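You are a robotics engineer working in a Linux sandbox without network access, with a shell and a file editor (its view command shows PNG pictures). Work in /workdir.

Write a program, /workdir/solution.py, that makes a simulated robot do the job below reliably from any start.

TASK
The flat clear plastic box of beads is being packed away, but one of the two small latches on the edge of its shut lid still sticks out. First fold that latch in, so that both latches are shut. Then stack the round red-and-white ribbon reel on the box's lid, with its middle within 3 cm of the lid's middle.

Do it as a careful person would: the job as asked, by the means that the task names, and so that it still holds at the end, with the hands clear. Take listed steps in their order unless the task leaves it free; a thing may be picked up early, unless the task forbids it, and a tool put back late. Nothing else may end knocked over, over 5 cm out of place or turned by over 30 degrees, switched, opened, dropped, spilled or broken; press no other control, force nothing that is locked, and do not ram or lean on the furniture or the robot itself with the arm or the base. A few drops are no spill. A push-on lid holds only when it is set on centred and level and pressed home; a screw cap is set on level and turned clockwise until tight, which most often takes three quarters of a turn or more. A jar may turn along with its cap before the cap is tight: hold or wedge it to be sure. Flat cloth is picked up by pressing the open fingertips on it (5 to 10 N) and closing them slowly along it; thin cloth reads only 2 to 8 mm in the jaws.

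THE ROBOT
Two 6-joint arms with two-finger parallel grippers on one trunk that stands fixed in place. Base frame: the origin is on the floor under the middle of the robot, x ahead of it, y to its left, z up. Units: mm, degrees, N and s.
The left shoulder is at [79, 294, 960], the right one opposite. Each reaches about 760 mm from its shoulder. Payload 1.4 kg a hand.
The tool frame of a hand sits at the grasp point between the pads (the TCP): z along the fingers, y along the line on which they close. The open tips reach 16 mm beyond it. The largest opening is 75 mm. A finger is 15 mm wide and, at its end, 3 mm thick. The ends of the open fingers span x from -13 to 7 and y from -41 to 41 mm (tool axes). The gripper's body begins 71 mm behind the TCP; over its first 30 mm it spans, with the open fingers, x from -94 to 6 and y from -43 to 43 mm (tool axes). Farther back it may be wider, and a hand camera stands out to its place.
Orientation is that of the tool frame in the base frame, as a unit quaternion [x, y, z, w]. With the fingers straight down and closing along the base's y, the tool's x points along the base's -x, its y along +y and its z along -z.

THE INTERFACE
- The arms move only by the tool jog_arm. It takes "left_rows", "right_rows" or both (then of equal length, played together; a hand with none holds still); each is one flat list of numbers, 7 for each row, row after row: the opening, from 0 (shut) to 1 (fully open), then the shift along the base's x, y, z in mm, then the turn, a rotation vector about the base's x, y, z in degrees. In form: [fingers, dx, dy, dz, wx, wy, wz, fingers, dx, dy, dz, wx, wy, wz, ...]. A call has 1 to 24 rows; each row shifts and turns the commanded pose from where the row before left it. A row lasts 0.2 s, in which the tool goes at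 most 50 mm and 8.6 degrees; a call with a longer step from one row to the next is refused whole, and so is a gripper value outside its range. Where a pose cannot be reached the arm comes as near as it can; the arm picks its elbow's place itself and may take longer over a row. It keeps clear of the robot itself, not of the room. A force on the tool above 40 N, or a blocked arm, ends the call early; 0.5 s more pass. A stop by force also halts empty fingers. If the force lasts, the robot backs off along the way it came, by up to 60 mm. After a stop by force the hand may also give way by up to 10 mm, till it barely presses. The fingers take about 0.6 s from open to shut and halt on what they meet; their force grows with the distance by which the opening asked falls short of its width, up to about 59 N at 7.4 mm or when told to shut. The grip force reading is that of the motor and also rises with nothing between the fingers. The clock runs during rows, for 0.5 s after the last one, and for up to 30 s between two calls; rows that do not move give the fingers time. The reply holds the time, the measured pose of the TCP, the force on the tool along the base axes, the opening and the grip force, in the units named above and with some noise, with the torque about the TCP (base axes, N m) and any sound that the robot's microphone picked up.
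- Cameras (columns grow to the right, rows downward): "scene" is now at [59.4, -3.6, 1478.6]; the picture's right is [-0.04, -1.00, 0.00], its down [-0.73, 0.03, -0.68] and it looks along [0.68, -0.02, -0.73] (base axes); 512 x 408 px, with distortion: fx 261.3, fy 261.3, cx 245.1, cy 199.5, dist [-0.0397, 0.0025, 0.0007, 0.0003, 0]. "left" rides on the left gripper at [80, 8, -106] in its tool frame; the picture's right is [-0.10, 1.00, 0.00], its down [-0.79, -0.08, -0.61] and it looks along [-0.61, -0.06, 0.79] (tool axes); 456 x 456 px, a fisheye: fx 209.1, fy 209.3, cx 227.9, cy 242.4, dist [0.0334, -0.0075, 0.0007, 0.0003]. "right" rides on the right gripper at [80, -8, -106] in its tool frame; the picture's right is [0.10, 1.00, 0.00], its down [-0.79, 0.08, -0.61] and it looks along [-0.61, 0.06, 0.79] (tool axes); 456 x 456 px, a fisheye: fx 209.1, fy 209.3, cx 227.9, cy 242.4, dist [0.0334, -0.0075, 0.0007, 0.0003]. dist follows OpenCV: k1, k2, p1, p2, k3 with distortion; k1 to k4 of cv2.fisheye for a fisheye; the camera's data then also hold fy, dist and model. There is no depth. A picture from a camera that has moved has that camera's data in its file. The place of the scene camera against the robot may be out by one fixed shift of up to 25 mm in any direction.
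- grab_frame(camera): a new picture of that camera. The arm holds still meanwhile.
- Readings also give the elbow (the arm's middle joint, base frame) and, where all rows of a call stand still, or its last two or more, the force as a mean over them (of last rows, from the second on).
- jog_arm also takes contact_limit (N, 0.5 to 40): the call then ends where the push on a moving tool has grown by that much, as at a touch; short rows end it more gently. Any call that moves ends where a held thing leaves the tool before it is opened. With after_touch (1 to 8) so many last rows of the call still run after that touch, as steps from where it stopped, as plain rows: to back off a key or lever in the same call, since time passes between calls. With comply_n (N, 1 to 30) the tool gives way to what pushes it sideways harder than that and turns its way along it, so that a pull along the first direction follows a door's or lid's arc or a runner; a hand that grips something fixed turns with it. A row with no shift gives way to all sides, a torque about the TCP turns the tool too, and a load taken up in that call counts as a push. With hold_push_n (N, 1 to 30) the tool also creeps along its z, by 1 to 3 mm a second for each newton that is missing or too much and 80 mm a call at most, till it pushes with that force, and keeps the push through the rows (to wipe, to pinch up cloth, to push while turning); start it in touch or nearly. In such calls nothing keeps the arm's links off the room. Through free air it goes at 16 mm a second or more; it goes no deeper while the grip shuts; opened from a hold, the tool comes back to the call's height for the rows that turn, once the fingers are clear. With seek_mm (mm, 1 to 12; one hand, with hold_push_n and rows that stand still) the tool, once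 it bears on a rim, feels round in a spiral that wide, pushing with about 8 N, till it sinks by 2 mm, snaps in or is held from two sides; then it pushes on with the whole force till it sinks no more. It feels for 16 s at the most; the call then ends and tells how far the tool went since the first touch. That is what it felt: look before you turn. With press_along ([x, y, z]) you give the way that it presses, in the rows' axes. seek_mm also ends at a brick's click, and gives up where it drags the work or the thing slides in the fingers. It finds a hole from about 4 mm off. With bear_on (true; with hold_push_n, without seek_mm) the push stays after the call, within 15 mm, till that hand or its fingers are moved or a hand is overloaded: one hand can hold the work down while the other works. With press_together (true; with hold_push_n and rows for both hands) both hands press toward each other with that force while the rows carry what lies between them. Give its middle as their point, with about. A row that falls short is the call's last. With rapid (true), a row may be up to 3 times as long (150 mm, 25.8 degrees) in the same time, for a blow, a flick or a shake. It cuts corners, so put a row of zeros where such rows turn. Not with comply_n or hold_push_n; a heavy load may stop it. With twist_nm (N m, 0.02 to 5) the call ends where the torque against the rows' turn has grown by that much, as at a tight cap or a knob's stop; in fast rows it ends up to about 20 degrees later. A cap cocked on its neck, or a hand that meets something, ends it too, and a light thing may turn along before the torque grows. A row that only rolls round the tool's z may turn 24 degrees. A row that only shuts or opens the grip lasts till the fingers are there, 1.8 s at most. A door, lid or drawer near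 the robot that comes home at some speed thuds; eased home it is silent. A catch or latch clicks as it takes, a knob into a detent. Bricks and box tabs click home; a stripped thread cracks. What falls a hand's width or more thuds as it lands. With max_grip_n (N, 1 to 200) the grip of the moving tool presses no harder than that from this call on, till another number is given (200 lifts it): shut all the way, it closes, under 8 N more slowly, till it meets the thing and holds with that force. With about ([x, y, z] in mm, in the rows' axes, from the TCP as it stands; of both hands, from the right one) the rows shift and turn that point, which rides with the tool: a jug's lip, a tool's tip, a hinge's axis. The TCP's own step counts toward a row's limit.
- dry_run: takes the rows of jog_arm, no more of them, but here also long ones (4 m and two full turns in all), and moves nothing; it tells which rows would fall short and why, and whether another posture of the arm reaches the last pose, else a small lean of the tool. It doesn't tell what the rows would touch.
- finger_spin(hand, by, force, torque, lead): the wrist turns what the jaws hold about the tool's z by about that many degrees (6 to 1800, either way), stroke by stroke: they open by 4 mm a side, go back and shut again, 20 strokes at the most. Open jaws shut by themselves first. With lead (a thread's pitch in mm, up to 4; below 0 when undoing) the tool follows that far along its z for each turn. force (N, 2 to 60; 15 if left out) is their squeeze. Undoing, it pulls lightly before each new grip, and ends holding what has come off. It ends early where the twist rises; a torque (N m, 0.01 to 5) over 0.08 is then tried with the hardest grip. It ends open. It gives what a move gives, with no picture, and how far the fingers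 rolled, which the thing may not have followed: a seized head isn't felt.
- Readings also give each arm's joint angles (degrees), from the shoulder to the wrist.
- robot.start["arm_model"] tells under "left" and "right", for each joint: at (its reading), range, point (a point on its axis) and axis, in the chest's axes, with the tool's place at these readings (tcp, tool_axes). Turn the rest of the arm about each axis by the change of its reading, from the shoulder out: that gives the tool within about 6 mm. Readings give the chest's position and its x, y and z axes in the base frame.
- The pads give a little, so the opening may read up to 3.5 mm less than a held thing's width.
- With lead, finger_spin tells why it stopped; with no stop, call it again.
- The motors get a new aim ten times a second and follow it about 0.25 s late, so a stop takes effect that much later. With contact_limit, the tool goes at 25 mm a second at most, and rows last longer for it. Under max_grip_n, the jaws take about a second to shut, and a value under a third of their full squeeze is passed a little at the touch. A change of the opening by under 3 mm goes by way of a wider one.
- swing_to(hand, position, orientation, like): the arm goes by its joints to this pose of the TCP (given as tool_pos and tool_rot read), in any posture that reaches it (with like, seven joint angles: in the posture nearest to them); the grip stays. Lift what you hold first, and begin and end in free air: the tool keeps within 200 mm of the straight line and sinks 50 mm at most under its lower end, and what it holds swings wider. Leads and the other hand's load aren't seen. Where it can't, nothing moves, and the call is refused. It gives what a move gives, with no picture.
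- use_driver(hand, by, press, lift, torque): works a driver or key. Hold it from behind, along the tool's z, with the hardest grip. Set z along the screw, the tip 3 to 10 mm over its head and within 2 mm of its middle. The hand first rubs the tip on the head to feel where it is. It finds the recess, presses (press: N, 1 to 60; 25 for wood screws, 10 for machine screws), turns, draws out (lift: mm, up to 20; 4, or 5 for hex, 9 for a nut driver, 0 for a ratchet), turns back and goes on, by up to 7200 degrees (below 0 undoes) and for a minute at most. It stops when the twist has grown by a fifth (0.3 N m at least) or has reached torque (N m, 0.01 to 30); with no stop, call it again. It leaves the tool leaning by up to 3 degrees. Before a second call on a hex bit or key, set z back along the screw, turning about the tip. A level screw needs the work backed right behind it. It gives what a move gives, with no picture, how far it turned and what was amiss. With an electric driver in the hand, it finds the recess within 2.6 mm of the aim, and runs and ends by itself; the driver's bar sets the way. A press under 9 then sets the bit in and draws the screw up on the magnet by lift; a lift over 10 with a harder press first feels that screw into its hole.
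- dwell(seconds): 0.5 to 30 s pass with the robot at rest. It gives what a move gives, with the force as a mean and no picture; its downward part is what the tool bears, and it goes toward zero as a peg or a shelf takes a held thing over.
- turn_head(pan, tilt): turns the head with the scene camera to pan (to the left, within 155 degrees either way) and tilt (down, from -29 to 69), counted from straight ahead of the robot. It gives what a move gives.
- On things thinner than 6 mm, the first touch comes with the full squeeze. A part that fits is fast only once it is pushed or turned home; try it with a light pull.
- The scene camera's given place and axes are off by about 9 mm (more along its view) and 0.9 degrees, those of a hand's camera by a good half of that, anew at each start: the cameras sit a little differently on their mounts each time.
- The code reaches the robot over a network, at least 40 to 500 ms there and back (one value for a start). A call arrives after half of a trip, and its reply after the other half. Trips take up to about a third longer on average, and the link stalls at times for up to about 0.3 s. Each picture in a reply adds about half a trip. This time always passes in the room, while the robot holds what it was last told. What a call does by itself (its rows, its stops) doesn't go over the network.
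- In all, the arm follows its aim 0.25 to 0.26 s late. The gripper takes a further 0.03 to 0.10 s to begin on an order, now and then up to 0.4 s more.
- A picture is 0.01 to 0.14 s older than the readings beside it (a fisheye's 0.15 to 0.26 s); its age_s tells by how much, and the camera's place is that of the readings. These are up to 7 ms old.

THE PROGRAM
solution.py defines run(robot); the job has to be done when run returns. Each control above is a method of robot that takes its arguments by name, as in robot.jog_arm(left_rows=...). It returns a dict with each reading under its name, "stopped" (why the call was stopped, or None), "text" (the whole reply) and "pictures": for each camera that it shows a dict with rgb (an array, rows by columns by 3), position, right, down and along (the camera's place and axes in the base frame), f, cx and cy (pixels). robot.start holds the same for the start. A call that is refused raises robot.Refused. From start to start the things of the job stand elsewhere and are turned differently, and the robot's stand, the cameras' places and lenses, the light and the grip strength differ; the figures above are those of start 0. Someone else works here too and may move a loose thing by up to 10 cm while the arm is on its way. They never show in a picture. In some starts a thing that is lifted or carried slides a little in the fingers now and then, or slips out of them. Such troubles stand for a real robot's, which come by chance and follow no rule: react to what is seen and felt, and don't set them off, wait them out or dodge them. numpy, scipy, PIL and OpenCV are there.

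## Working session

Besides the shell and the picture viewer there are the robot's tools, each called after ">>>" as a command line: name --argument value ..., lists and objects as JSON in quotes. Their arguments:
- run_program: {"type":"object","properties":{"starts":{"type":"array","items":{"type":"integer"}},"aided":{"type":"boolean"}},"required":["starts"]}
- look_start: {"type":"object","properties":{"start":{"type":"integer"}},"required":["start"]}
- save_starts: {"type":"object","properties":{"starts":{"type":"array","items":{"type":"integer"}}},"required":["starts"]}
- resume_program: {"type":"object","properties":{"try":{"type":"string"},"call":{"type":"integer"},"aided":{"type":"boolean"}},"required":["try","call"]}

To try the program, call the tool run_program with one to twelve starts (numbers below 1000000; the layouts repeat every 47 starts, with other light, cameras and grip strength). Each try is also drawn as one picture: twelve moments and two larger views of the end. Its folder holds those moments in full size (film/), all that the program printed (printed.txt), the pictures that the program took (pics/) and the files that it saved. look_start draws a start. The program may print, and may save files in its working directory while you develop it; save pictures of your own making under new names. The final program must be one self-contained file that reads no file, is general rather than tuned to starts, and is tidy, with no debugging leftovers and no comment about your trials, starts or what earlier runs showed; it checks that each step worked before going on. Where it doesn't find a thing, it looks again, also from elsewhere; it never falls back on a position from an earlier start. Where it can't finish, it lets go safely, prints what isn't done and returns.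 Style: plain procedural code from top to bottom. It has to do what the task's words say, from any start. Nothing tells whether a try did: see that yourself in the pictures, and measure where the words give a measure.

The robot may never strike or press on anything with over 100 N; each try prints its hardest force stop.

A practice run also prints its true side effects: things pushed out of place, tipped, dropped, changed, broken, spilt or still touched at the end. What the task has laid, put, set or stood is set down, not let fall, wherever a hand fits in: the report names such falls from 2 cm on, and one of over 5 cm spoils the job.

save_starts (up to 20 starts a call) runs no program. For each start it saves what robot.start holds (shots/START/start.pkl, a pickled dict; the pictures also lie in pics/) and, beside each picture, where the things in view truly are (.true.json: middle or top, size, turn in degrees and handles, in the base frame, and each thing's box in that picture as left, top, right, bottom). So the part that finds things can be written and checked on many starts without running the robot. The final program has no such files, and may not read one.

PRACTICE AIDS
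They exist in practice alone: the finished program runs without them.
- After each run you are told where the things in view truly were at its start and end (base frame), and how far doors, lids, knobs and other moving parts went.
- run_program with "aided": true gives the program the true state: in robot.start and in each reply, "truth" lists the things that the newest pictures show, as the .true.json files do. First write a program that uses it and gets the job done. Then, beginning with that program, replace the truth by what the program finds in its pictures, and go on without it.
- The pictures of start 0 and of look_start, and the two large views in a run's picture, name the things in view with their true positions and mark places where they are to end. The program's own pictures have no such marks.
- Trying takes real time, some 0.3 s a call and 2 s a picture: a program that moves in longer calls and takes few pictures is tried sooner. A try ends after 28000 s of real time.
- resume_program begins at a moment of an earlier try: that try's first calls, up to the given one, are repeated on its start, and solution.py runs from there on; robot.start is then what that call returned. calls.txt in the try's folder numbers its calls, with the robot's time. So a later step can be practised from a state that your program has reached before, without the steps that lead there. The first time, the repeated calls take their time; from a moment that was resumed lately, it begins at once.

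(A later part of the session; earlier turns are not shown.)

>>> run_program --starts '[0,1,3,4,5,6,7,8,9,10]' --aided true

```text
start 0: the program ran to its end; ended at 40 s after 25 calls; force stops 0; side effects: none; picture: runs/014_start0/film.png
truly, at the start (base frame, mm): ribbon reel middle [664.0, -164.0, 758.0], turned 21.0 degrees; bead box middle [540.0, 129.0, 760.0], turned 146.0 degrees; right bead box latch middle [461.0, 102.0, 767.0], turned to -0.0 degrees (shut 0.0, open 70.0); bead box lid middle [540.0, 129.0, 772.0], turned to -0.0 degrees (shut 0.0, open 184.0)
truly, at the end (base frame, mm): left bead box latch middle [542.0, 43.0, 772.0], turned to 70.0 degrees (shut 0.0, open 70.0); ribbon reel middle [664.0, -164.0, 758.0], turned 21.0 degrees; bead box middle [540.0, 129.0, 760.0], turned 146.0 degrees; elastic cord hank middle [580.0, 51.0, 755.0], turned 170.0 degrees; felt offcut middle [871.0, -286.0, 758.0], its own corners [[856.0, -254.0, 757.0], [854.0, -316.0, 757.0], [893.0, -319.0, 758.0], [889.0, -259.0, 758.0]], 100% lying open; felt offcut middle [879.0, -272.0, 754.0], its own corners [[840.0, -238.0, 753.0], [838.0, -338.0, 753.0], [912.0, -340.0, 755.0], [911.0, -198.0, 755.0]], 100% lying open; tailor's chalk middle [761.0, -418.0, 753.0], turned -70.0 degrees; felt offcut middle [890.0, -273.0, 753.0], its own corners [[821.0, -189.0, 751.0], [846.0, -364.0, 751.0], [963.0, -348.0, 754.0], [924.0, -177.0, 753.0]], 100% lying open; felt offcut middle [885.0, -293.0, 756.0], its own corners [[858.0, -260.0, 756.0], [862.0, -332.0, 755.0], [912.0, -330.0, 757.0], [900.0, -257.0, 757.0]], 100% lying open; bead box lid middle [540.0, 129.0, 772.0], turned to -0.0 degrees (shut 0.0, open 184.0); right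 bead box latch middle [461.0, 102.0, 767.0], turned to -0.0 degrees (shut 0.0, open 70.0); felt offcut middle [933.0, -269.0, 751.0], its own corners [[863.0, -184.0, 751.0], [901.0, -375.0, 751.0], [1009.0, -354.0, 751.0], [963.0, -159.0, 751.0]], 100% lying open; sheer ribbon middle [955.0, -164.0, 760.0], its own corners [[883.0, -160.0, 750.0], [882.0, -167.0, 750.0], [1025.0, -169.0, 762.0], [1007.0, -160.0, 764.0]], 100% lying open; felt offcut middle [926.0, -299.0, 756.0], its own corners [[916.0, -280.0, 757.0], [916.0, -322.0, 756.0], [943.0, -316.0, 756.0], [930.0, -279.0, 756.0]], 100% lying open; felt offcut middle [950.0, -277.0, 753.0], its own corners [[920.0, -210.0, 753.0], [936.0, -332.0, 753.0], [983.0, -334.0, 753.0], [970.0, -228.0, 753.0]], 100% lying open; sheer ribbon middle [976.0, -137.0, 763.0], its own corners [[931.0, -110.0, 763.0], [935.0, -140.0, 766.0], [1026.0, -165.0, 762.0], [960.0, -114.0, 764.0]], 100% lying open
truly, parts that move: right bead box latch turns from 0 (shut) to 70 (open) degrees: -0 at the start, -0 to -0 on the way, -0 at the end; bead box lid turns from 0 (shut) to 184 (open) degrees: -0 at the start, -0 to -0 on the way, -0 at the end; left bead box latch turns from 0 (shut) to 70 (open) degrees: 70 at the start, 70 to 70 on the way, 70 at the end; winder crank turns from 0 (shut) to 360 (open) degrees: 0 at the start, 0 to 0 on the way, 0 at the end

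start 1: the program ran to its end; ended at 36 s after 21 calls; force stops 0; side effects: none; picture: runs/014_start1/film.png
truly, at the start (base frame, mm): ribbon reel middle [726.0, 4.0, 758.0], turned -137.0 degrees; bead box middle [543.0, 149.0, 760.0], turned 131.0 degrees; bead box lid middle [544.0, 150.0, 772.0], turned to -0.0 degrees (shut 0.0, open 184.0)
truly, at the end (base frame, mm): left bead box latch middle [523.0, 65.0, 772.0], turned to 70.0 degrees (shut 0.0, open 70.0); ribbon reel middle [726.0, 4.0, 758.0], turned -137.0 degrees; bead box middle [543.0, 149.0, 760.0], turned 131.0 degrees; elastic cord hank middle [562.0, 63.0, 755.0], turned 155.0 degrees; bead box lid middle [544.0, 150.0, 772.0], turned to -0.0 degrees (shut 0.0, open 184.0); felt offcut middle [879.0, -172.0, 754.0], its own corners [[840.0, -138.0, 753.0], [838.0, -238.0, 753.0], [912.0, -240.0, 755.0], [911.0, -98.0, 755.0]], 100% lying open; sheer ribbon middle [955.0, -64.0, 760.0], its own corners [[883.0, -60.0, 750.0], [882.0, -67.0, 750.0], [1025.0, -69.0, 762.0], [1007.0, -60.0, 764.0]], 100% lying open; felt offcut middle [871.0, -186.0, 758.0], its own corners [[856.0, -154.0, 757.0], [854.0, -216.0, 757.0], [893.0, -219.0, 758.0], [889.0, -159.0, 758.0]], 100% lying open; felt offcut middle [890.0, -173.0, 753.0], its own corners [[821.0, -89.0, 751.0], [846.0, -264.0, 751.0], [963.0, -248.0, 754.0], [924.0, -77.0, 753.0]], 100% lying open; sheer ribbon middle [976.0, -37.0, 762.0], its own corners [[931.0, -10.0, 763.0], [935.0, -39.0, 766.0], [1026.0, -65.0, 762.0], [960.0, -14.0, 764.0]], 100% lying open; felt offcut middle [885.0, -193.0, 756.0], its own corners [[858.0, -160.0, 756.0], [862.0, -232.0, 755.0], [912.0, -230.0, 757.0], [900.0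, -157.0, 757.0]], 100% lying open; felt offcut middle [933.0, -169.0, 751.0], its own corners [[863.0, -84.0, 751.0], [901.0, -275.0, 751.0], [1009.0, -254.0, 751.0], [963.0, -59.0, 751.0]], 100% lying open; felt offcut middle [926.0, -199.0, 756.0], its own corners [[916.0, -180.0, 757.0], [916.0, -222.0, 756.0], [943.0, -216.0, 756.0], [930.0, -179.0, 756.0]], 100% lying open; felt offcut middle [950.0, -177.0, 753.0], its own corners [[920.0, -110.0, 753.0], [936.0, -232.0, 753.0], [983.0, -234.0, 753.0], [970.0, -128.0, 753.0]], 100% lying open; tailor's chalk middle [761.0, -318.0, 753.0], turned -70.0 degrees; felt flower middle [1044.0, 29.0, 754.0], turned to 0.2 degrees (shut 0.0, open 55.0)
truly, parts that move: bead box lid turns from 0 (shut) to 184 (open) degrees: -0 at the start, -0 to -0 on the way, -0 at the end; left bead box latch turns from 0 (shut) to 70 (open) degrees: 70 at the start, 70 to 70 on the way, 70 at the end; right bead box latch turns from 0 (shut) to 70 (open) degrees: -0 at the start, -0 to -0 on the way, -0 at the end; felt flower turns from 0 (shut) to 55 (open) degrees: 0.2 at the start, 0.2 to 0.2 on the way, 0.2 at the end

start 3: the program ran to its end; ended at 39 s after 22 calls; force stops 0; side effects: none; picture: runs/014_start3/film.png
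truly, at the start (base frame, mm): ribbon reel middle [571.0, -242.0, 758.0], turned 171.0 degrees; bead box middle [442.0, -53.0, 760.0], turned -160.0 degrees; bead box lid middle [442.0, -52.0, 772.0], turned to -0.0 degrees (shut 0.0, open 184.0); tailor's chalk middle [661.0, -418.0, 753.0], turned -70.0 degrees
truly, at the end (base frame, mm): left bead box latch middle [513.0, -101.0, 772.0], turned to 70.0 degrees (shut 0.0, open 70.0); ribbon reel middle [571.0, -242.0, 758.0], turned 171.0 degrees; bead box middle [442.0, -53.0, 760.0], turned -160.0 degrees; right bead box latch middle [417.0, -132.0, 767.0], turned to -0.0 degrees (shut 0.0, open 70.0); elastic cord hank middle [529.0, -66.0, 755.0], turned -136.0 degrees; tailor's chalk middle [661.0, -418.0, 753.0], turned -70.0 degrees; bead box lid middle [442.0, -52.0, 772.0], turned to -0.0 degrees (shut 0.0, open 184.0); felt offcut middle [771.0, -286.0, 758.0], its own corners [[756.0, -254.0, 757.0], [754.0, -316.0, 757.0], [793.0, -318.0, 758.0], [789.0, -258.0, 758.0]], 100% lying open; felt offcut middle [779.0, -272.0, 754.0], its own corners [[740.0, -238.0, 753.0], [738.0, -338.0, 753.0], [812.0, -340.0, 755.0], [811.0, -198.0, 755.0]], 100% lying open; felt offcut middle [785.0, -293.0, 756.0], its own corners [[758.0, -260.0, 756.0], [762.0, -332.0, 755.0], [812.0, -330.0, 757.0], [800.0, -257.0, 757.0]], 100% lying open; felt offcut middle [790.0, -273.0, 753.0], its own corners [[721.0, -189.0, 751.0], [746.0, -364.0, 751.0], [863.0, -348.0, 754.0], [824.0, -177.0, 753.0]], 100% lying open; felt offcut middle [826.0, -299.0, 756.0], its own corners [[816.0, -280.0, 757.0], [816.0, -322.0, 756.0], [843.0, -316.0, 756.0], [830.0, -279.0, 756.0]], 100% lying open; felt offcut middle [833.0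, -269.0, 751.0], its own corners [[763.0, -184.0, 751.0], [801.0, -375.0, 751.0], [909.0, -354.0, 751.0], [863.0, -158.0, 751.0]], 100% lying open; felt offcut middle [850.0, -277.0, 753.0], its own corners [[820.0, -210.0, 753.0], [836.0, -332.0, 753.0], [883.0, -334.0, 753.0], [870.0, -228.0, 753.0]], 100% lying open; sheer ribbon middle [855.0, -164.0, 760.0], its own corners [[783.0, -160.0, 750.0], [782.0, -167.0, 750.0], [925.0, -169.0, 762.0], [907.0, -160.0, 764.0]], 100% lying open; satin ribbon middle [866.0, -150.0, 754.0], its own corners [[824.0, -104.0, 752.0], [862.0, -164.0, 756.0], [925.0, -167.0, 752.0], [925.0, -165.0, 753.0]], 100% lying open
truly, parts that move: bead box lid turns from 0 (shut) to 184 (open) degrees: -0 at the start, -0 to -0 on the way, -0 at the end; winder crank turns from 0 (shut) to 360 (open) degrees: 0 at the start, 0 to 0 on the way, 0 at the end; left bead box latch turns from 0 (shut) to 70 (open) degrees: 70 at the start, 70 to 70 on the way, 70 at the end; right bead box latch turns from 0 (shut) to 70 (open) degrees: -0 at the start, -0 to -0 on the way, -0 at the end

start 4: the program ran to its end; ended at 31 s after 21 calls; force stops 0; side effects: none; picture: runs/014_start4/film.png
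truly, at the start (base frame, mm): ribbon reel middle [632.0, -12.0, 758.0], turned 71.0 degrees; bead box middle [660.0, 164.0, 760.0], turned 52.0 degrees; bead box lid middle [661.0, 164.0, 772.0], turned to -0.0 degrees (shut 0.0, open 184.0)
truly, at the end (base frame, mm): left bead box latch middle [574.0, 168.0, 772.0], turned to 70.0 degrees (shut 0.0, open 70.0); ribbon reel middle [632.0, -12.0, 758.0], turned 71.0 degrees; bead box middle [660.0, 164.0, 760.0], turned 52.0 degrees; elastic cord hank middle [579.0, 129.0, 755.0], turned 76.0 degrees; bead box lid middle [661.0, 164.0, 772.0], turned to -0.0 degrees (shut 0.0, open 184.0); right bead box latch middle [639.0, 245.0, 767.0], turned to -0.0 degrees (shut 0.0, open 70.0); felt offcut middle [871.0, -186.0, 758.0], its own corners [[856.0, -154.0, 757.0], [854.0, -216.0, 757.0], [893.0, -219.0, 758.0], [889.0, -159.0, 758.0]], 100% lying open; felt offcut middle [879.0, -172.0, 754.0], its own corners [[840.0, -138.0, 753.0], [838.0, -238.0, 753.0], [912.0, -240.0, 755.0], [911.0, -98.0, 755.0]], 100% lying open; felt offcut middle [890.0, -173.0, 753.0], its own corners [[821.0, -89.0, 751.0], [846.0, -264.0, 751.0], [963.0, -248.0, 754.0], [924.0, -77.0, 753.0]], 100% lying open; tailor's chalk middle [761.0, -318.0, 753.0], turned -70.0 degrees; felt offcut middle [885.0, -193.0, 756.0], its own corners [[858.0, -160.0, 756.0], [862.0, -232.0, 755.0], [912.0, -230.0, 757.0], [900.0, -157.0, 757.0]], 100% lying open; sheer ribbon middle [955.0, -64.0, 760.0], its own corners [[883.0, -60.0, 750.0], [882.0, -67.0, 750.0], [1025.0, -69.0, 762.0], [1007.0, -60.0, 764.0]], 100% lying open; felt offcut middle [933.0, -169.0, 751.0], its own corners [[863.0, -84.0, 751.0], [901.0, -275.0, 751.0],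 [1009.0, -254.0, 751.0], [963.0, -59.0, 751.0]], 100% lying open; felt offcut middle [926.0, -199.0, 756.0], its own corners [[916.0, -180.0, 757.0], [916.0, -222.0, 756.0], [943.0, -216.0, 756.0], [930.0, -179.0, 756.0]], 100% lying open; satin ribbon middle [966.0, -50.0, 754.0], its own corners [[924.0, -5.0, 752.0], [962.0, -65.0, 755.0], [1025.0, -67.0, 752.0], [1025.0, -65.0, 753.0]], 100% lying open; sheer ribbon middle [976.0, -37.0, 763.0], its own corners [[932.0, -10.0, 763.0], [935.0, -39.0, 766.0], [1026.0, -65.0, 762.0], [960.0, -14.0, 764.0]], 100% lying open
truly, parts that move: bead box lid turns from 0 (shut) to 184 (open) degrees: -0 at the start, -0 to -0 on the way, -0 at the end; left bead box latch turns from 0 (shut) to 70 (open) degrees: 70 at the start, 70 to 70 on the way, 70 at the end; right bead box latch turns from 0 (shut) to 70 (open) degrees: -0 at the start, -0 to -0 on the way, -0 at the end

start 5: the program ran to its end; ended at 36 s after 21 calls; force stops 0; side effects: none; picture: runs/014_start5/film.png
truly, at the start (base frame, mm): ribbon reel middle [665.0, -15.0, 758.0], turned -140.0 degrees; bead box middle [547.0, 236.0, 760.0], turned 96.0 degrees; bead box lid middle [548.0, 236.0, 772.0], turned to -0.0 degrees (shut 0.0, open 184.0)
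truly, at the end (base frame, mm): left bead box latch middle [484.0, 178.0, 772.0], turned to 70.0 degrees (shut 0.0, open 70.0); ribbon reel middle [665.0, -15.0, 758.0], turned -140.0 degrees; bead box middle [547.0, 236.0, 760.0], turned 96.0 degrees; elastic cord hank middle [515.0, 154.0, 755.0], turned 121.0 degrees; bead box lid middle [548.0, 236.0, 772.0], turned to -0.0 degrees (shut 0.0, open 184.0); right bead box latch middle [476.0, 278.0, 767.0], turned to -0.0 degrees (shut 0.0, open 70.0); felt offcut middle [871.0, -186.0, 758.0], its own corners [[856.0, -154.0, 757.0], [854.0, -216.0, 757.0], [893.0, -218.0, 758.0], [889.0, -158.0, 758.0]], 100% lying open; felt offcut middle [879.0, -172.0, 754.0], its own corners [[840.0, -138.0, 753.0], [838.0, -237.0, 753.0], [912.0, -240.0, 755.0], [911.0, -98.0, 755.0]], 100% lying open; felt offcut middle [891.0, -173.0, 753.0], its own corners [[821.0, -88.0, 751.0], [846.0, -264.0, 751.0], [963.0, -248.0, 754.0], [924.0, -77.0, 753.0]], 100% lying open; felt offcut middle [885.0, -193.0, 756.0], its own corners [[858.0, -159.0, 756.0], [862.0, -232.0, 755.0], [912.0, -229.0, 757.0], [900.0, -157.0, 757.0]], 100% lying open; tailor's chalk middle [761.0, -318.0, 753.0], turned -70.0 degrees; sheer ribbon middle [955.0, -64.0, 760.0], its own corners [[883.0, -60.0, 750.0], [882.0, -67.0, 750.0], [1025.0, -69.0, 762.0], [1007.0, -60.0, 764.0]], 100% lying open; felt offcut middle [933.0, -169.0, 751.0], its own corners [[863.0, -84.0, 751.0], [901.0, -275.0, 751.0], [1009.0, -254.0, 751.0], [963.0, -58.0, 751.0]], 100% lying open; satin ribbon middle [966.0, -50.0, 754.0], its own corners [[924.0, -5.0, 752.0], [962.0, -64.0, 755.0], [1025.0, -67.0, 752.0], [1025.0, -65.0, 753.0]], 100% lying open; felt offcut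 middle [927.0, -199.0, 756.0], its own corners [[916.0, -180.0, 757.0], [916.0, -222.0, 756.0], [943.0, -216.0, 756.0], [930.0, -179.0, 756.0]], 100% lying open; sheer ribbon middle [976.0, -37.0, 763.0], its own corners [[932.0, -10.0, 763.0], [935.0, -39.0, 766.0], [1026.0, -65.0, 762.0], [960.0, -14.0, 764.0]], 100% lying open
truly, parts that move: bead box lid turns from 0 (shut) to 184 (open) degrees: -0 at the start, -0 to -0 on the way, -0 at the end; left bead box latch turns from 0 (shut) to 70 (open) degrees: 70 at the start, 70 to 70 on the way, 70 at the end; right bead box latch turns from 0 (shut) to 70 (open) degrees: -0 at the start, -0 to -0 on the way, -0 at the end; kitchen scale tare button slides from 0 (shut) to 2 (open) mm: -0 at the start, -0 to -0 on the way, -0 at the end

start 6: the program ran to its end; ended at 33 s after 19 calls; force stops 0; side effects: none; picture: runs/014_start6/film.png
truly, at the start (base frame, mm): ribbon reel middle [397.0, -139.0, 758.0], turned 158.0 degrees; bead box middle [489.0, 117.0, 760.0], turned -140.0 degrees; bead box lid middle [488.0, 117.0, 772.0], turned to -0.0 degrees (shut 0.0, open 184.0); index card middle [680.0, 350.0, 751.0], turned -85.0 degrees
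truly, at the end (base frame, mm): left bead box latch middle [572.0, 95.0, 772.0], turned to 70.0 degrees (shut 0.0, open 70.0); ribbon reel middle [397.0, -139.0, 758.0], turned 158.0 degrees; bead box middle [489.0, 117.0, 760.0], turned -140.0 degrees; right bead box latch middle [492.0, 34.0, 767.0], turned to -0.0 degrees (shut 0.0, open 70.0); bead box lid middle [488.0, 117.0, 772.0], turned to -0.0 degrees (shut 0.0, open 184.0); tailor's chalk middle [661.0, -368.0, 753.0], turned -70.0 degrees; elastic cord hank middle [575.0, 134.0, 755.0], turned -116.0 degrees; felt offcut middle [771.0, -236.0, 758.0], its own corners [[756.0, -204.0, 757.0], [754.0, -266.0, 757.0], [793.0, -268.0, 758.0], [789.0, -208.0, 758.0]], 100% lying open; felt offcut middle [779.0, -222.0, 754.0], its own corners [[740.0, -188.0, 753.0], [738.0, -288.0, 753.0], [812.0, -290.0, 755.0], [811.0, -148.0, 755.0]], 100% lying open; felt offcut middle [785.0, -243.0, 756.0], its own corners [[758.0, -210.0, 756.0], [762.0, -282.0, 755.0], [812.0, -280.0, 757.0], [800.0, -207.0, 757.0]], 100% lying open; felt offcut middle [790.0, -223.0, 753.0], its own corners [[721.0, -139.0, 751.0], [746.0, -314.0, 751.0], [863.0, -298.0, 754.0], [824.0, -127.0, 753.0]], 100% lying open; index card middle [680.0, 350.0, 751.0], turned -85.0 degrees; winder crank middle [554.0, 745.0, 802.0], turned to 0.0 degrees (shut 0.0, open 360.0)
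truly, parts that move: bead box lid turns from 0 (shut) to 184 (open) degrees: -0 at the start, -0 to -0 on the way, -0 at the end; winder crank turns from 0 (shut) to 360 (open) degrees: 0 at the start, 0 to 0 on the way, 0 at the end; left bead box latch turns from 0 (shut) to 70 (open) degrees: 70 at the start, 70 to 70 on the way, 70 at the end; right bead box latch turns from 0 (shut) to 70 (open) degrees: -0 at the start, -0 to -0 on the way, -0 at the end; felt flower turns from 0 (shut) to 55 (open) degrees: 0.2 at the start, 0.2 to 0.2 on the way, 0.2 at the end

start 7: the program ran to its end; ended at 40 s after 23 calls; force stops 0; side effects: none; picture: runs/014_start7/film.png
truly, at the start (base frame, mm): ribbon reel middle [497.0, -203.0, 758.0], turned 40.0 degrees; bead box middle [559.0, 148.0, 760.0], turned 159.0 degrees; bead box lid middle [559.0, 149.0, 772.0], turned to -0.0 degrees (shut 0.0, open 184.0); elastic cord hank middle [616.0, 82.0, 755.0], turned -177.0 degrees
truly, at the end (base frame, mm): left bead box latch middle [581.0, 65.0, 772.0], turned to 70.0 degrees (shut 0.0, open 70.0); ribbon reel middle [497.0, -203.0, 758.0], turned 40.0 degrees; bead box middle [559.0, 148.0, 760.0], turned 159.0 degrees; tailor's chalk middle [711.0, -368.0, 753.0], turned -70.0 degrees; right bead box latch middle [488.0, 105.0, 767.0], turned to -0.0 degrees (shut 0.0, open 70.0); elastic cord hank middle [616.0, 82.0, 755.0], turned -177.0 degrees; felt offcut middle [821.0, -236.0, 758.0], its own corners [[806.0, -204.0, 757.0], [804.0, -266.0, 757.0], [843.0, -268.0, 758.0], [839.0, -208.0, 758.0]], 100% lying open; felt offcut middle [829.0, -222.0, 754.0], its own corners [[790.0, -188.0, 753.0], [788.0, -288.0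, 753.0], [862.0, -290.0, 755.0], [861.0, -148.0, 755.0]], 100% lying open; felt offcut middle [835.0, -243.0, 756.0], its own corners [[808.0, -210.0, 756.0], [812.0, -282.0, 755.0], [862.0, -280.0, 757.0], [850.0, -207.0, 757.0]], 100% lying open; bead box lid middle [559.0, 149.0, 772.0], turned to -0.0 degrees (shut 0.0, open 184.0); felt offcut middle [840.0, -223.0, 753.0], its own corners [[771.0, -139.0, 751.0], [796.0, -314.0, 751.0], [913.0, -298.0, 754.0], [874.0, -127.0, 753.0]], 100% lying open; felt offcut middle [876.0, -249.0, 756.0], its own corners [[866.0, -230.0, 757.0], [866.0, -272.0, 756.0], [893.0, -266.0, 756.0], [880.0, -229.0, 756.0]], 100% lying open; felt offcut middle [883.0, -219.0, 751.0], its own corners [[813.0, -134.0, 751.0], [851.0, -325.0, 751.0], [959.0, -304.0, 751.0], [913.0, -109.0, 751.0]], 100% lying open; felt offcut middle [900.0, -227.0, 753.0], its own corners [[870.0, -160.0, 753.0], [886.0, -282.0, 753.0], [933.0, -284.0, 753.0], [920.0, -178.0, 753.0]], 100% lying open; sheer ribbon middle [905.0, -114.0, 760.0], its own corners [[833.0, -110.0, 750.0], [832.0, -117.0, 750.0], [975.0, -119.0, 762.0], [957.0, -110.0, 764.0]], 100% lying open
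truly, parts that move: bead box lid turns from 0 (shut) to 184 (open) degrees: -0 at the start, -0 to -0 on the way, -0 at the end; left bead box latch turns from 0 (shut) to 70 (open) degrees: 70 at the start, 70 to 70 on the way, 70 at the end; right bead box latch turns from 0 (shut) to 70 (open) degrees: -0 at the start, -0 to -0 on the way, -0 at the end; winder crank turns from 0 (shut) to 360 (open) degrees: 0 at the start, 0 to 0 on the way, 0 at the end

start 8: the program ran to its end; ended at 25 s after 12 calls; force stops 0; side effects: none; picture: runs/014_start8/film.png
truly, at the start (base frame, mm): ribbon reel middle [673.0, -75.0, 758.0], turned -105.0 degrees; bead box middle [572.0, 190.0, 760.0], turned -108.0 degrees; bead box lid middle [572.0, 190.0, 772.0], turned to -0.0 degrees (shut 0.0, open 184.0)
truly, at the end (base frame, mm): left bead box latch middle [654.0, 217.0, 772.0], turned to 70.0 degrees (shut 0.0, open 70.0); ribbon reel middle [675.0, 24.0, 758.0], turned -103.0 degrees; bead box middle [572.0, 190.0, 760.0], turned -108.0 degrees; right bead box latch middle [620.0, 122.0, 767.0], turned to -0.0 degrees (shut 0.0, open 70.0); felt offcut middle [829.0, -222.0, 754.0], its own corners [[790.0, -188.0, 753.0], [788.0, -287.0, 753.0], [862.0, -290.0, 755.0], [861.0, -148.0, 755.0]], 100% lying open; felt offcut middle [821.0, -236.0, 758.0], its own corners [[806.0, -204.0, 757.0], [804.0, -266.0, 757.0], [843.0, -268.0, 758.0], [839.0, -208.0, 758.0]], 100% lying open; felt offcut middle [841.0, -223.0, 753.0], its own corners [[771.0, -138.0, 751.0], [796.0, -314.0, 751.0], [913.0, -298.0, 754.0], [874.0, -127.0, 753.0]], 100% lying open; felt offcut middle [835.0, -243.0, 756.0], its own corners [[808.0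, -209.0, 756.0], [812.0, -282.0, 755.0], [862.0, -279.0, 757.0], [850.0, -207.0, 757.0]], 100% lying open; sheer ribbon middle [905.0, -114.0, 760.0], its own corners [[833.0, -110.0, 750.0], [832.0, -117.0, 750.0], [975.0, -119.0, 762.0], [957.0, -110.0, 764.0]], 100% lying open; felt offcut middle [883.0, -219.0, 751.0], its own corners [[813.0, -134.0, 751.0], [851.0, -325.0, 751.0], [959.0, -304.0, 751.0], [913.0, -108.0, 751.0]], 100% lying open; felt offcut middle [877.0, -249.0, 756.0], its own corners [[866.0, -230.0, 757.0], [866.0, -272.0, 756.0], [893.0, -266.0, 756.0], [880.0, -229.0, 756.0]], 100% lying open; sheer ribbon middle [926.0, -87.0, 763.0], its own corners [[881.0, -60.0, 764.0], [885.0, -89.0, 766.0], [976.0, -115.0, 762.0], [910.0, -64.0, 765.0]], 100% lying open; bead box lid middle [572.0, 190.0, 772.0], turned to -0.0 degrees (shut 0.0, open 184.0); felt offcut middle [900.0, -227.0, 753.0], its own corners [[870.0, -160.0, 753.0], [887.0, -282.0, 753.0], [933.0, -284.0, 753.0], [920.0, -178.0, 753.0]], 100% lying open; elastic cord hank middle [635.0, 252.0, 755.0], turned -83.0 degrees; sheer ribbon middle [994.0, -169.0, 755.0], its own corners [[988.0, -127.0, 755.0], [972.0, -202.0, 755.0], [1005.0, -202.0, 757.0], [1002.0, -136.0, 759.0]], 100% lying open
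truly, parts that move: bead box lid turns from 0 (shut) to 184 (open) degrees: -0 at the start, -0 to -0 on the way, -0 at the end; left bead box latch turns from 0 (shut) to 70 (open) degrees: 70 at the start, 70 to 70 on the way, 70 at the end; right bead box latch turns from 0 (shut) to 70 (open) degrees: -0 at the start, -0 to -0 on the way, -0 at the end

start 9: the program ran to its end; ended at 41 s after 22 calls; force stops 0; side effects: none; picture: runs/014_start9/film.png
truly, at the start (base frame, mm): ribbon reel middle [591.0, -95.0, 758.0], turned -147.0 degrees; bead box middle [662.0, 130.0, 760.0], turned -38.0 degrees; bead box lid middle [661.0, 129.0, 772.0], turned to -0.0 degrees (shut 0.0, open 184.0)
truly, at the end (base frame, mm): left bead box latch middle [665.0, 216.0, 772.0], turned to 70.0 degrees (shut 0.0, open 70.0); ribbon reel middle [651.0, -146.0, 758.0], turned -147.0 degrees; bead box middle [662.0, 130.0, 760.0], turned -38.0 degrees; tailor's chalk middle [711.0, -318.0, 753.0], turned -70.0 degrees; bead box lid middle [661.0, 129.0, 772.0], turned to -0.0 degrees (shut 0.0, open 184.0); felt offcut middle [821.0, -186.0, 758.0], its own corners [[806.0, -154.0, 757.0], [804.0, -216.0, 757.0], [843.0, -218.0, 758.0], [839.0, -158.0, 758.0]], 100% lying open; felt offcut middle [829.0, -172.0, 754.0], its own corners [[790.0, -138.0, 753.0], [788.0, -238.0, 753.0], [862.0, -240.0, 755.0], [861.0, -98.0, 755.0]], 100% lying open; felt offcut middle [840.0, -173.0, 753.0], its own corners [[771.0, -89.0, 751.0], [796.0, -264.0, 751.0], [913.0, -248.0, 754.0], [874.0, -77.0, 753.0]], 100% lying open; felt offcut middle [835.0, -193.0, 756.0], its own corners [[808.0, -160.0, 756.0], [812.0, -232.0, 755.0], [862.0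, -230.0, 757.0], [850.0, -157.0, 757.0]], 100% lying open; right bead box latch middle [742.0, 151.0, 767.0], turned to -0.0 degrees (shut 0.0, open 70.0); elastic cord hank middle [626.0, 210.0, 755.0], turned -13.0 degrees; felt offcut middle [876.0, -199.0, 756.0], its own corners [[866.0, -180.0, 757.0], [866.0, -222.0, 756.0], [893.0, -216.0, 756.0], [880.0, -179.0, 756.0]], 100% lying open; felt offcut middle [883.0, -169.0, 751.0], its own corners [[813.0, -84.0, 751.0], [851.0, -275.0, 751.0], [959.0, -254.0, 751.0], [913.0, -59.0, 751.0]], 100% lying open; sheer ribbon middle [905.0, -64.0, 760.0], its own corners [[833.0, -60.0, 750.0], [832.0, -67.0, 750.0], [975.0, -69.0, 762.0], [957.0, -60.0, 764.0]], 100% lying open; felt offcut middle [900.0, -177.0, 753.0], its own corners [[870.0, -110.0, 753.0], [886.0, -232.0, 753.0], [933.0, -234.0, 753.0], [920.0, -128.0, 753.0]], 100% lying open; satin ribbon middle [925.0, -50.0, 756.0], its own corners [[888.0, -37.0, 757.0], [890.0, -68.0, 757.0], [975.0, -63.0, 752.0], [942.0, -36.0, 758.0]], 100% lying open
truly, parts that move: bead box lid turns from 0 (shut) to 184 (open) degrees: -0 at the start, -0 to -0 on the way, -0 at the end; felt flower turns from 0 (shut) to 55 (open) degrees: 0.2 at the start, 0.2 to 0.2 on the way, 0.2 at the end; left bead box latch turns from 0 (shut) to 70 (open) degrees: 70 at the start, 70 to 70 on the way, 70 at the end; right bead box latch turns from 0 (shut) to 70 (open) degrees: -0 at the start, -0 to -0 on the way, -0 at the end; felt flower turns from 0 (shut) to 55 (open) degrees: 0.2 at the start, 0.2 to 0.2 on the way, 0.2 at the end; crackle bead turns from 0 (shut) to 55 (open) degrees: -0 at the start, -0 to -0 on the way, -0 at the end; felt flower turns from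 0 (shut) to 55 (open) degrees: 0 at the start, 0 to 0 on the way, 0 at the end; kitchen scale tare button slides from 0 (shut) to 2 (open) mm: -0 at the start, -0 to -0 on the way, -0 at the end

start 10: the program ran to its end; ended at 37 s after 24 calls; force stops 0; side effects: none; picture: runs/014_start10/film.png
truly, at the start (base frame, mm): ribbon reel middle [599.0, -42.0, 758.0], turned -124.0 degrees; bead box middle [687.0, 148.0, 760.0], turned 18.0 degrees
truly, at the end (base frame, mm): left bead box latch middle [617.0, 199.0, 772.0], turned to 70.0 degrees (shut 0.0, open 70.0); ribbon reel middle [599.0, -42.0, 758.0], turned -124.0 degrees; bead box middle [687.0, 148.0, 760.0], turned 18.0 degrees; elastic cord hank middle [601.0, 164.0, 755.0], turned 43.0 degrees; bead box lid middle [687.0, 148.0, 772.0], turned to -0.0 degrees (shut 0.0, open 184.0); felt offcut middle [771.0, -186.0, 758.0], its own corners [[756.0, -154.0, 757.0], [754.0, -216.0, 757.0], [793.0, -218.0, 758.0], [789.0, -158.0, 758.0]], 100% lying open; felt offcut middle [779.0, -172.0, 754.0], its own corners [[740.0, -138.0, 753.0], [738.0, -238.0, 753.0], [812.0, -240.0, 755.0], [811.0, -98.0, 755.0]], 100% lying open; felt offcut middle [790.0, -173.0, 753.0], its own corners [[721.0, -89.0, 751.0], [746.0, -264.0, 751.0], [863.0, -248.0, 754.0], [824.0, -77.0, 753.0]], 100% lying open; felt offcut middle [785.0, -193.0, 756.0], its own corners [[758.0, -160.0, 756.0], [762.0, -232.0, 755.0], [812.0, -230.0, 757.0], [800.0, -157.0, 757.0]], 100% lying open; tailor's chalk middle [661.0, -318.0, 753.0], turned -70.0 degrees; felt offcut middle [833.0, -169.0, 751.0], its own corners [[763.0, -84.0, 751.0], [801.0, -275.0, 751.0], [909.0, -254.0, 751.0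], [863.0, -58.0, 751.0]], 100% lying open; felt offcut middle [826.0, -199.0, 756.0], its own corners [[816.0, -180.0, 757.0], [816.0, -222.0, 756.0], [843.0, -216.0, 756.0], [830.0, -179.0, 756.0]], 100% lying open; sheer ribbon middle [876.0, -37.0, 763.0], its own corners [[831.0, -10.0, 763.0], [835.0, -40.0, 766.0], [926.0, -65.0, 762.0], [860.0, -14.0, 764.0]], 100% lying open; felt offcut middle [850.0, -177.0, 753.0], its own corners [[820.0, -110.0, 753.0], [836.0, -232.0, 753.0], [883.0, -234.0, 753.0], [870.0, -128.0, 753.0]], 100% lying open; right bead box latch middle [714.0, 227.0, 767.0], turned to -0.0 degrees (shut 0.0, open 70.0); sheer ribbon middle [944.0, -119.0, 755.0], its own corners [[938.0, -77.0, 755.0], [922.0, -153.0, 755.0], [955.0, -152.0, 757.0], [952.0, -86.0, 759.0]], 100% lying open
truly, parts that move: bead box lid turns from 0 (shut) to 184 (open) degrees: -0 at the start, -0 to -0 on the way, -0 at the end; felt flower turns from 0 (shut) to 55 (open) degrees: 0.2 at the start, 0.2 to 0.2 on the way, 0.2 at the end; felt flower turns from 0 (shut) to 55 (open) degrees: 0 at the start, 0 to 0 on the way, 0 at the end; felt flower turns from 0 (shut) to 55 (open) degrees: 0 at the start, 0 to 0 on the way, 0 at the end; left bead box latch turns from 0 (shut) to 70 (open) degrees: 70 at the start, 70 to 70 on the way, 70 at the end; right bead box latch turns from 0 (shut) to 70 (open) degrees: -0 at the start, -0 to -0 on the way, -0 at the end; crackle bead turns from 0 (shut) to 55 (open) degrees: -0 at the start, -0 to -0 on the way, -0 at the end; crackle bead turns from 0 (shut) to 55 (open) degrees: -0 at the start, -0 to -0 on the way, -0 at the end
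```

```bash
cd /workdir; ls; ls src dev runs | head -100; cat src/p1_head.py; cat src/p2_motion.py
```

```text
dev
pics
runs
shots
solution.py
src
start0
dev:
cam.py
collect.py
kin.py
lib0.py
mont.py
summ.py
summ2.py
t1.py
t2.py
t3.py
wrap.py

runs:
004_start2
005_start2
006_start2
007_start2
008_start34
009_start34
010_start11
011_start34
012_start8
013_start23
013_start8
014_start0
014_start1
014_start10
014_start3
014_start4
014_start5
014_start6
014_start7
014_start8
014_start9

src:
p1_head.py
p2_motion.py
p4_plan.py
"""Fold in the bead box's open latch, then stack the ribbon reel on the middle of its lid.

Lengths are in mm and angles in degrees. A pose is a position and a 3 x 3 matrix whose columns are
its axes in the base frame.
"""
import cv2
import numpy as np
from scipy import ndimage
from scipy.optimize import least_squares
from scipy.spatial.transform import Rotation

UP = np.array([0.0, 0.0, 1.0])
TABLE_Z = 750.0

# The hand, in its tool frame.
TIP_CORNERS = np.array([[x, y, 16.0] for x in (-4, 7) for y in (-2.5, 2.5)])
FINGER_EDGES = np.array([[0, 0.36, -1], [0, -0.36, -1], [-0.96, 0.3, -1], [-0.96, -0.3, -1]])
BODY_CORNERS = np.array([[x, y, -71.0] for x in (-94, 6) for y in (-43, 43)])
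LENS = np.array([80.0, 0.0, -106.0])
CAMERA_BODY, CAMERA_RADIUS = np.array([86.0, 0.0, -116.0]), 19.0

# The arm.
DEAD_BAND = np.array([0.2, 0.75, 0.3, 0.3, 0.25, 0.22])


# ---------------------------------------------------------------- geometry

def unit(v):
    return v / np.linalg.norm(v, axis=-1, keepdims=True)


def flat(v):
    return v * [1.0, 1.0, 0.0]


def turn(vector):
    return Rotation.from_rotvec(vector, degrees=True).as_matrix()


def heading(v):
    return np.degrees(np.arctan2(v[..., 1], v[..., 0]))


def wrap(angle):
    return (angle + 180) % 360 - 180


# ---------------------------------------------------------------- arms

def make_arm(robot, side):
    """The arm's measures, taken from its model, and the state that its moves keep up to date."""
    model = robot.start["arm_model"][side]
    foot, shoulder, _, elbow, wrist, swivel, _ = np.array(model["point"], float)
    tool_axes, tcp = np.array(model["tool_axes"], float), np.array(model["tcp"], float)
    neck = (swivel - wrist) @ tool_axes[2]
    arm = {
        "robot": robot, "side": side, "reading": robot.start,
        "base": np.array(robot.start["chest position"]) + [foot[0], foot[1], shoulder[2]],
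        "hip": np.linalg.norm(flat(shoulder - foot)),
        "upper": np.linalg.norm(elbow - shoulder), "fore": np.linalg.norm(wrist - elbow), "neck": neck,
        "hand": tool_axes @ (tcp - wrist) * [1, 0, 1] - [0, 0, neck],
        "grip": 1.0, "lead": np.zeros(6), "trim": np.zeros(3), "lens_shift": np.zeros(3), "clicks": 0,
    }
    arm["aim"] = tool_pose(arm)
    return arm


def tool_pose(arm):
    reading, side = arm["reading"], arm["side"]
    return np.array(reading[side + "_tool_pos"], float), Rotation.from_quat(reading[side + "_tool_rot"]).as_matrix()


def joints(arm, position, axes):
    """Joint angles (swing, shoulder, elbow, wrist, lean, roll) of tool poses, and the reach to spare."""
    swivel = position - axes @ arm["hand"] - arm["base"]
    out = unit(flat(swivel))
    x, z = axes[..., 0], axes[..., 2]
    pitch = np.arctan2((z * out).sum(-1), -z[..., 2])
    lean = np.arcsin((z * np.cross(UP, out)).sum(-1))
    unrolled = -np.cos(pitch)[..., None] * out - np.sin(pitch)[..., None] * UP
    roll = np.arctan2((np.cross(unrolled, x) * z).sum(-1), (unrolled * x).sum(-1))
    ahead = (swivel * out).sum(-1) - arm["hip"] - arm["neck"] * np.sin(pitch)
    above = swivel[..., 2] + arm["neck"] * np.cos(pitch)
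    upper, fore = arm["upper"], arm["fore"]
    spare = upper + fore - np.hypot(ahead, above)
    span = np.clip(np.hypot(ahead, above), 50, upper + fore - 5)
    shoulder = np.arctan2(above, ahead) + np.arccos((span ** 2 + upper ** 2 - fore ** 2) / (2 * span * upper))
    elbow = -np.arccos((span ** 2 - upper ** 2 - fore ** 2) / (2 * upper * fore))
    angles = [np.radians(heading(out)), shoulder, elbow, pitch - shoulder - elbow, lean, roll]
    return np.degrees(np.stack(angles, -1)), spare


def hand_axes(swing, pitch, lean, roll):
    angles = np.stack(np.broadcast_arrays(swing, 180 - pitch, -lean), -1)
    return Rotation.from_euler("ZYX", angles, degrees=True).as_matrix() @ turn(np.multiply.outer(roll, UP))


def pose_of(arm, angles):
    swing, shoulder, elbow, wrist, lean, roll = angles
    pitch = shoulder + elbow + wrist
    slopes = np.radians([0, shoulder, shoulder + elbow, pitch - 90])
    links = np.array([arm["hip"], arm["upper"], arm["fore"], arm["neck"]])
    axes = hand_axes(swing, pitch, lean, roll)
    swivel = turn(swing * UP) @ [links @ np.cos(slopes), 0, links @ np.sin(slopes)]
    return arm["base"] + swivel + axes @ arm["hand"], axes


def strain(arm, position, axes):
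    """A cost that grows toward the limits of the arm and is infinite beyond them."""
    angles, spare = joints(arm, position, axes)
    fits = (spare > 9) & (spare < 300) & (abs(angles[..., 3] - 76) < 82) & (abs(angles[..., 5]) < 112)
    return np.where(fits, 0.4 * np.maximum(36 - spare, 0) + 0.03 * abs(angles[..., 5]), np.inf)


def postures(arm, target, coarse=1):
    """Many orientations of the hand near a target, and how far each is tilted from upright."""
    grid = np.mgrid[-20:61:5 * coarse, -50:51:5 * coarse, -105:106:7.5 * coarse].reshape(3, -1)
    axes = hand_axes(heading(target - arm["base"]), *grid)
    return axes, np.degrees(np.arccos(-axes[:, 2, 2].clip(-1, 1)))


def jog(arm, poses, **options):
    """Command these poses, one to a row. Returns False if the robot cut the move short."""
    rows = []
    for position, axes in poses:
        spin = Rotation.from_matrix(axes @ arm["aim"][1].T).as_rotvec(degrees=True)
        shift = position - arm["aim"][0]
        parts = int(max(np.linalg.norm(shift) / 48, np.linalg.norm(spin) / 8.4)) + 1
        rows += [[arm["grip"], *(shift / parts), *(spin / parts)]] * parts
        arm["aim"] = position, axes
    for first in range(0, len(rows), 24):
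        numbers = np.ravel(rows[first:first + 24]).tolist()
        reply = arm["reading"] = arm["robot"].jog_arm(**{arm["side"] + "_rows": numbers}, **options)
        arm["clicks"] += "click" in str(reply.get("heard"))
        if reply["stopped"] or "out of reach" in reply["text"]:
            arm["aim"] = tool_pose(arm)
            return False
    return True


def move(arm, places, axes=None, step=30.0):
    """Take the tool through one or more places, leading each joint by its dead band."""
    position, present = tool_pose(arm)
    axes = present if axes is None else axes
    angles = joints(arm, position, present)[0]
    poses = []
    for place in np.atleast_2d(places):
        change = joints(arm, place, axes)[0] - angles
        arm["lead"] = np.where(abs(change) > 0.06, DEAD_BAND * np.sign(change), arm["lead"])
        count = int(max(np.linalg.norm(place - position) / step, abs(change).max() / 7)) + 1
        for share in np.arange(1, count + 1) / count:
            on_way, turned = pose_of(arm, angles + share * change)
            on_way[2] = position[2] + share * (place[2] - position[2])
            led, turned = pose_of(arm, joints(arm, on_way, turned)[0] + arm["lead"])
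            poses.append((led + arm["trim"], turned))
        position, angles = place, angles + change
    return jog(arm, poses)


def move_exactly(arm, place, axes, step=30.0, within=1.5):
    """A move through free air that is trimmed until the tool reads where it should be."""
    for _ in range(4):
        if not move(arm, place, axes, step):
            return False
        miss = place - tool_pose(arm)[0]
        if np.linalg.norm(miss) < within:
            return True
        arm["trim"] = np.clip(arm["trim"] + 0.6 * miss.clip(-5, 5), -12, 12)
    return np.linalg.norm(miss) < within + 3


def travel(arm, place, axes):
    """Go to a pose by way of a height at which the hand clears the things on the table."""
    position = tool_pose(arm)[0]
    if position[2] < TABLE_Z + 90:
        move(arm, flat(position) + (TABLE_Z + 100) * UP)
    move(arm, [flat(place) + max(place[2], TABLE_Z + 100) * UP, place], axes)


def set_grip(arm, opening, **options):
    arm["grip"] = opening
    jog(arm, [arm["aim"]] * 3, **options)
    return arm["reading"][arm["side"] + "_opening"]


def park(arm):
    """Bring the hand to its side of the robot, out of the head camera's view of the table."""
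    place = flat(arm["base"]) + [240, 110 * np.sign(arm["base"][1]), TABLE_Z + 210]
    if np.linalg.norm(tool_pose(arm)[0] - place) > 30:
        travel(arm, place, hand_axes(heading(place - arm["base"]), 10, 0, 0))
```

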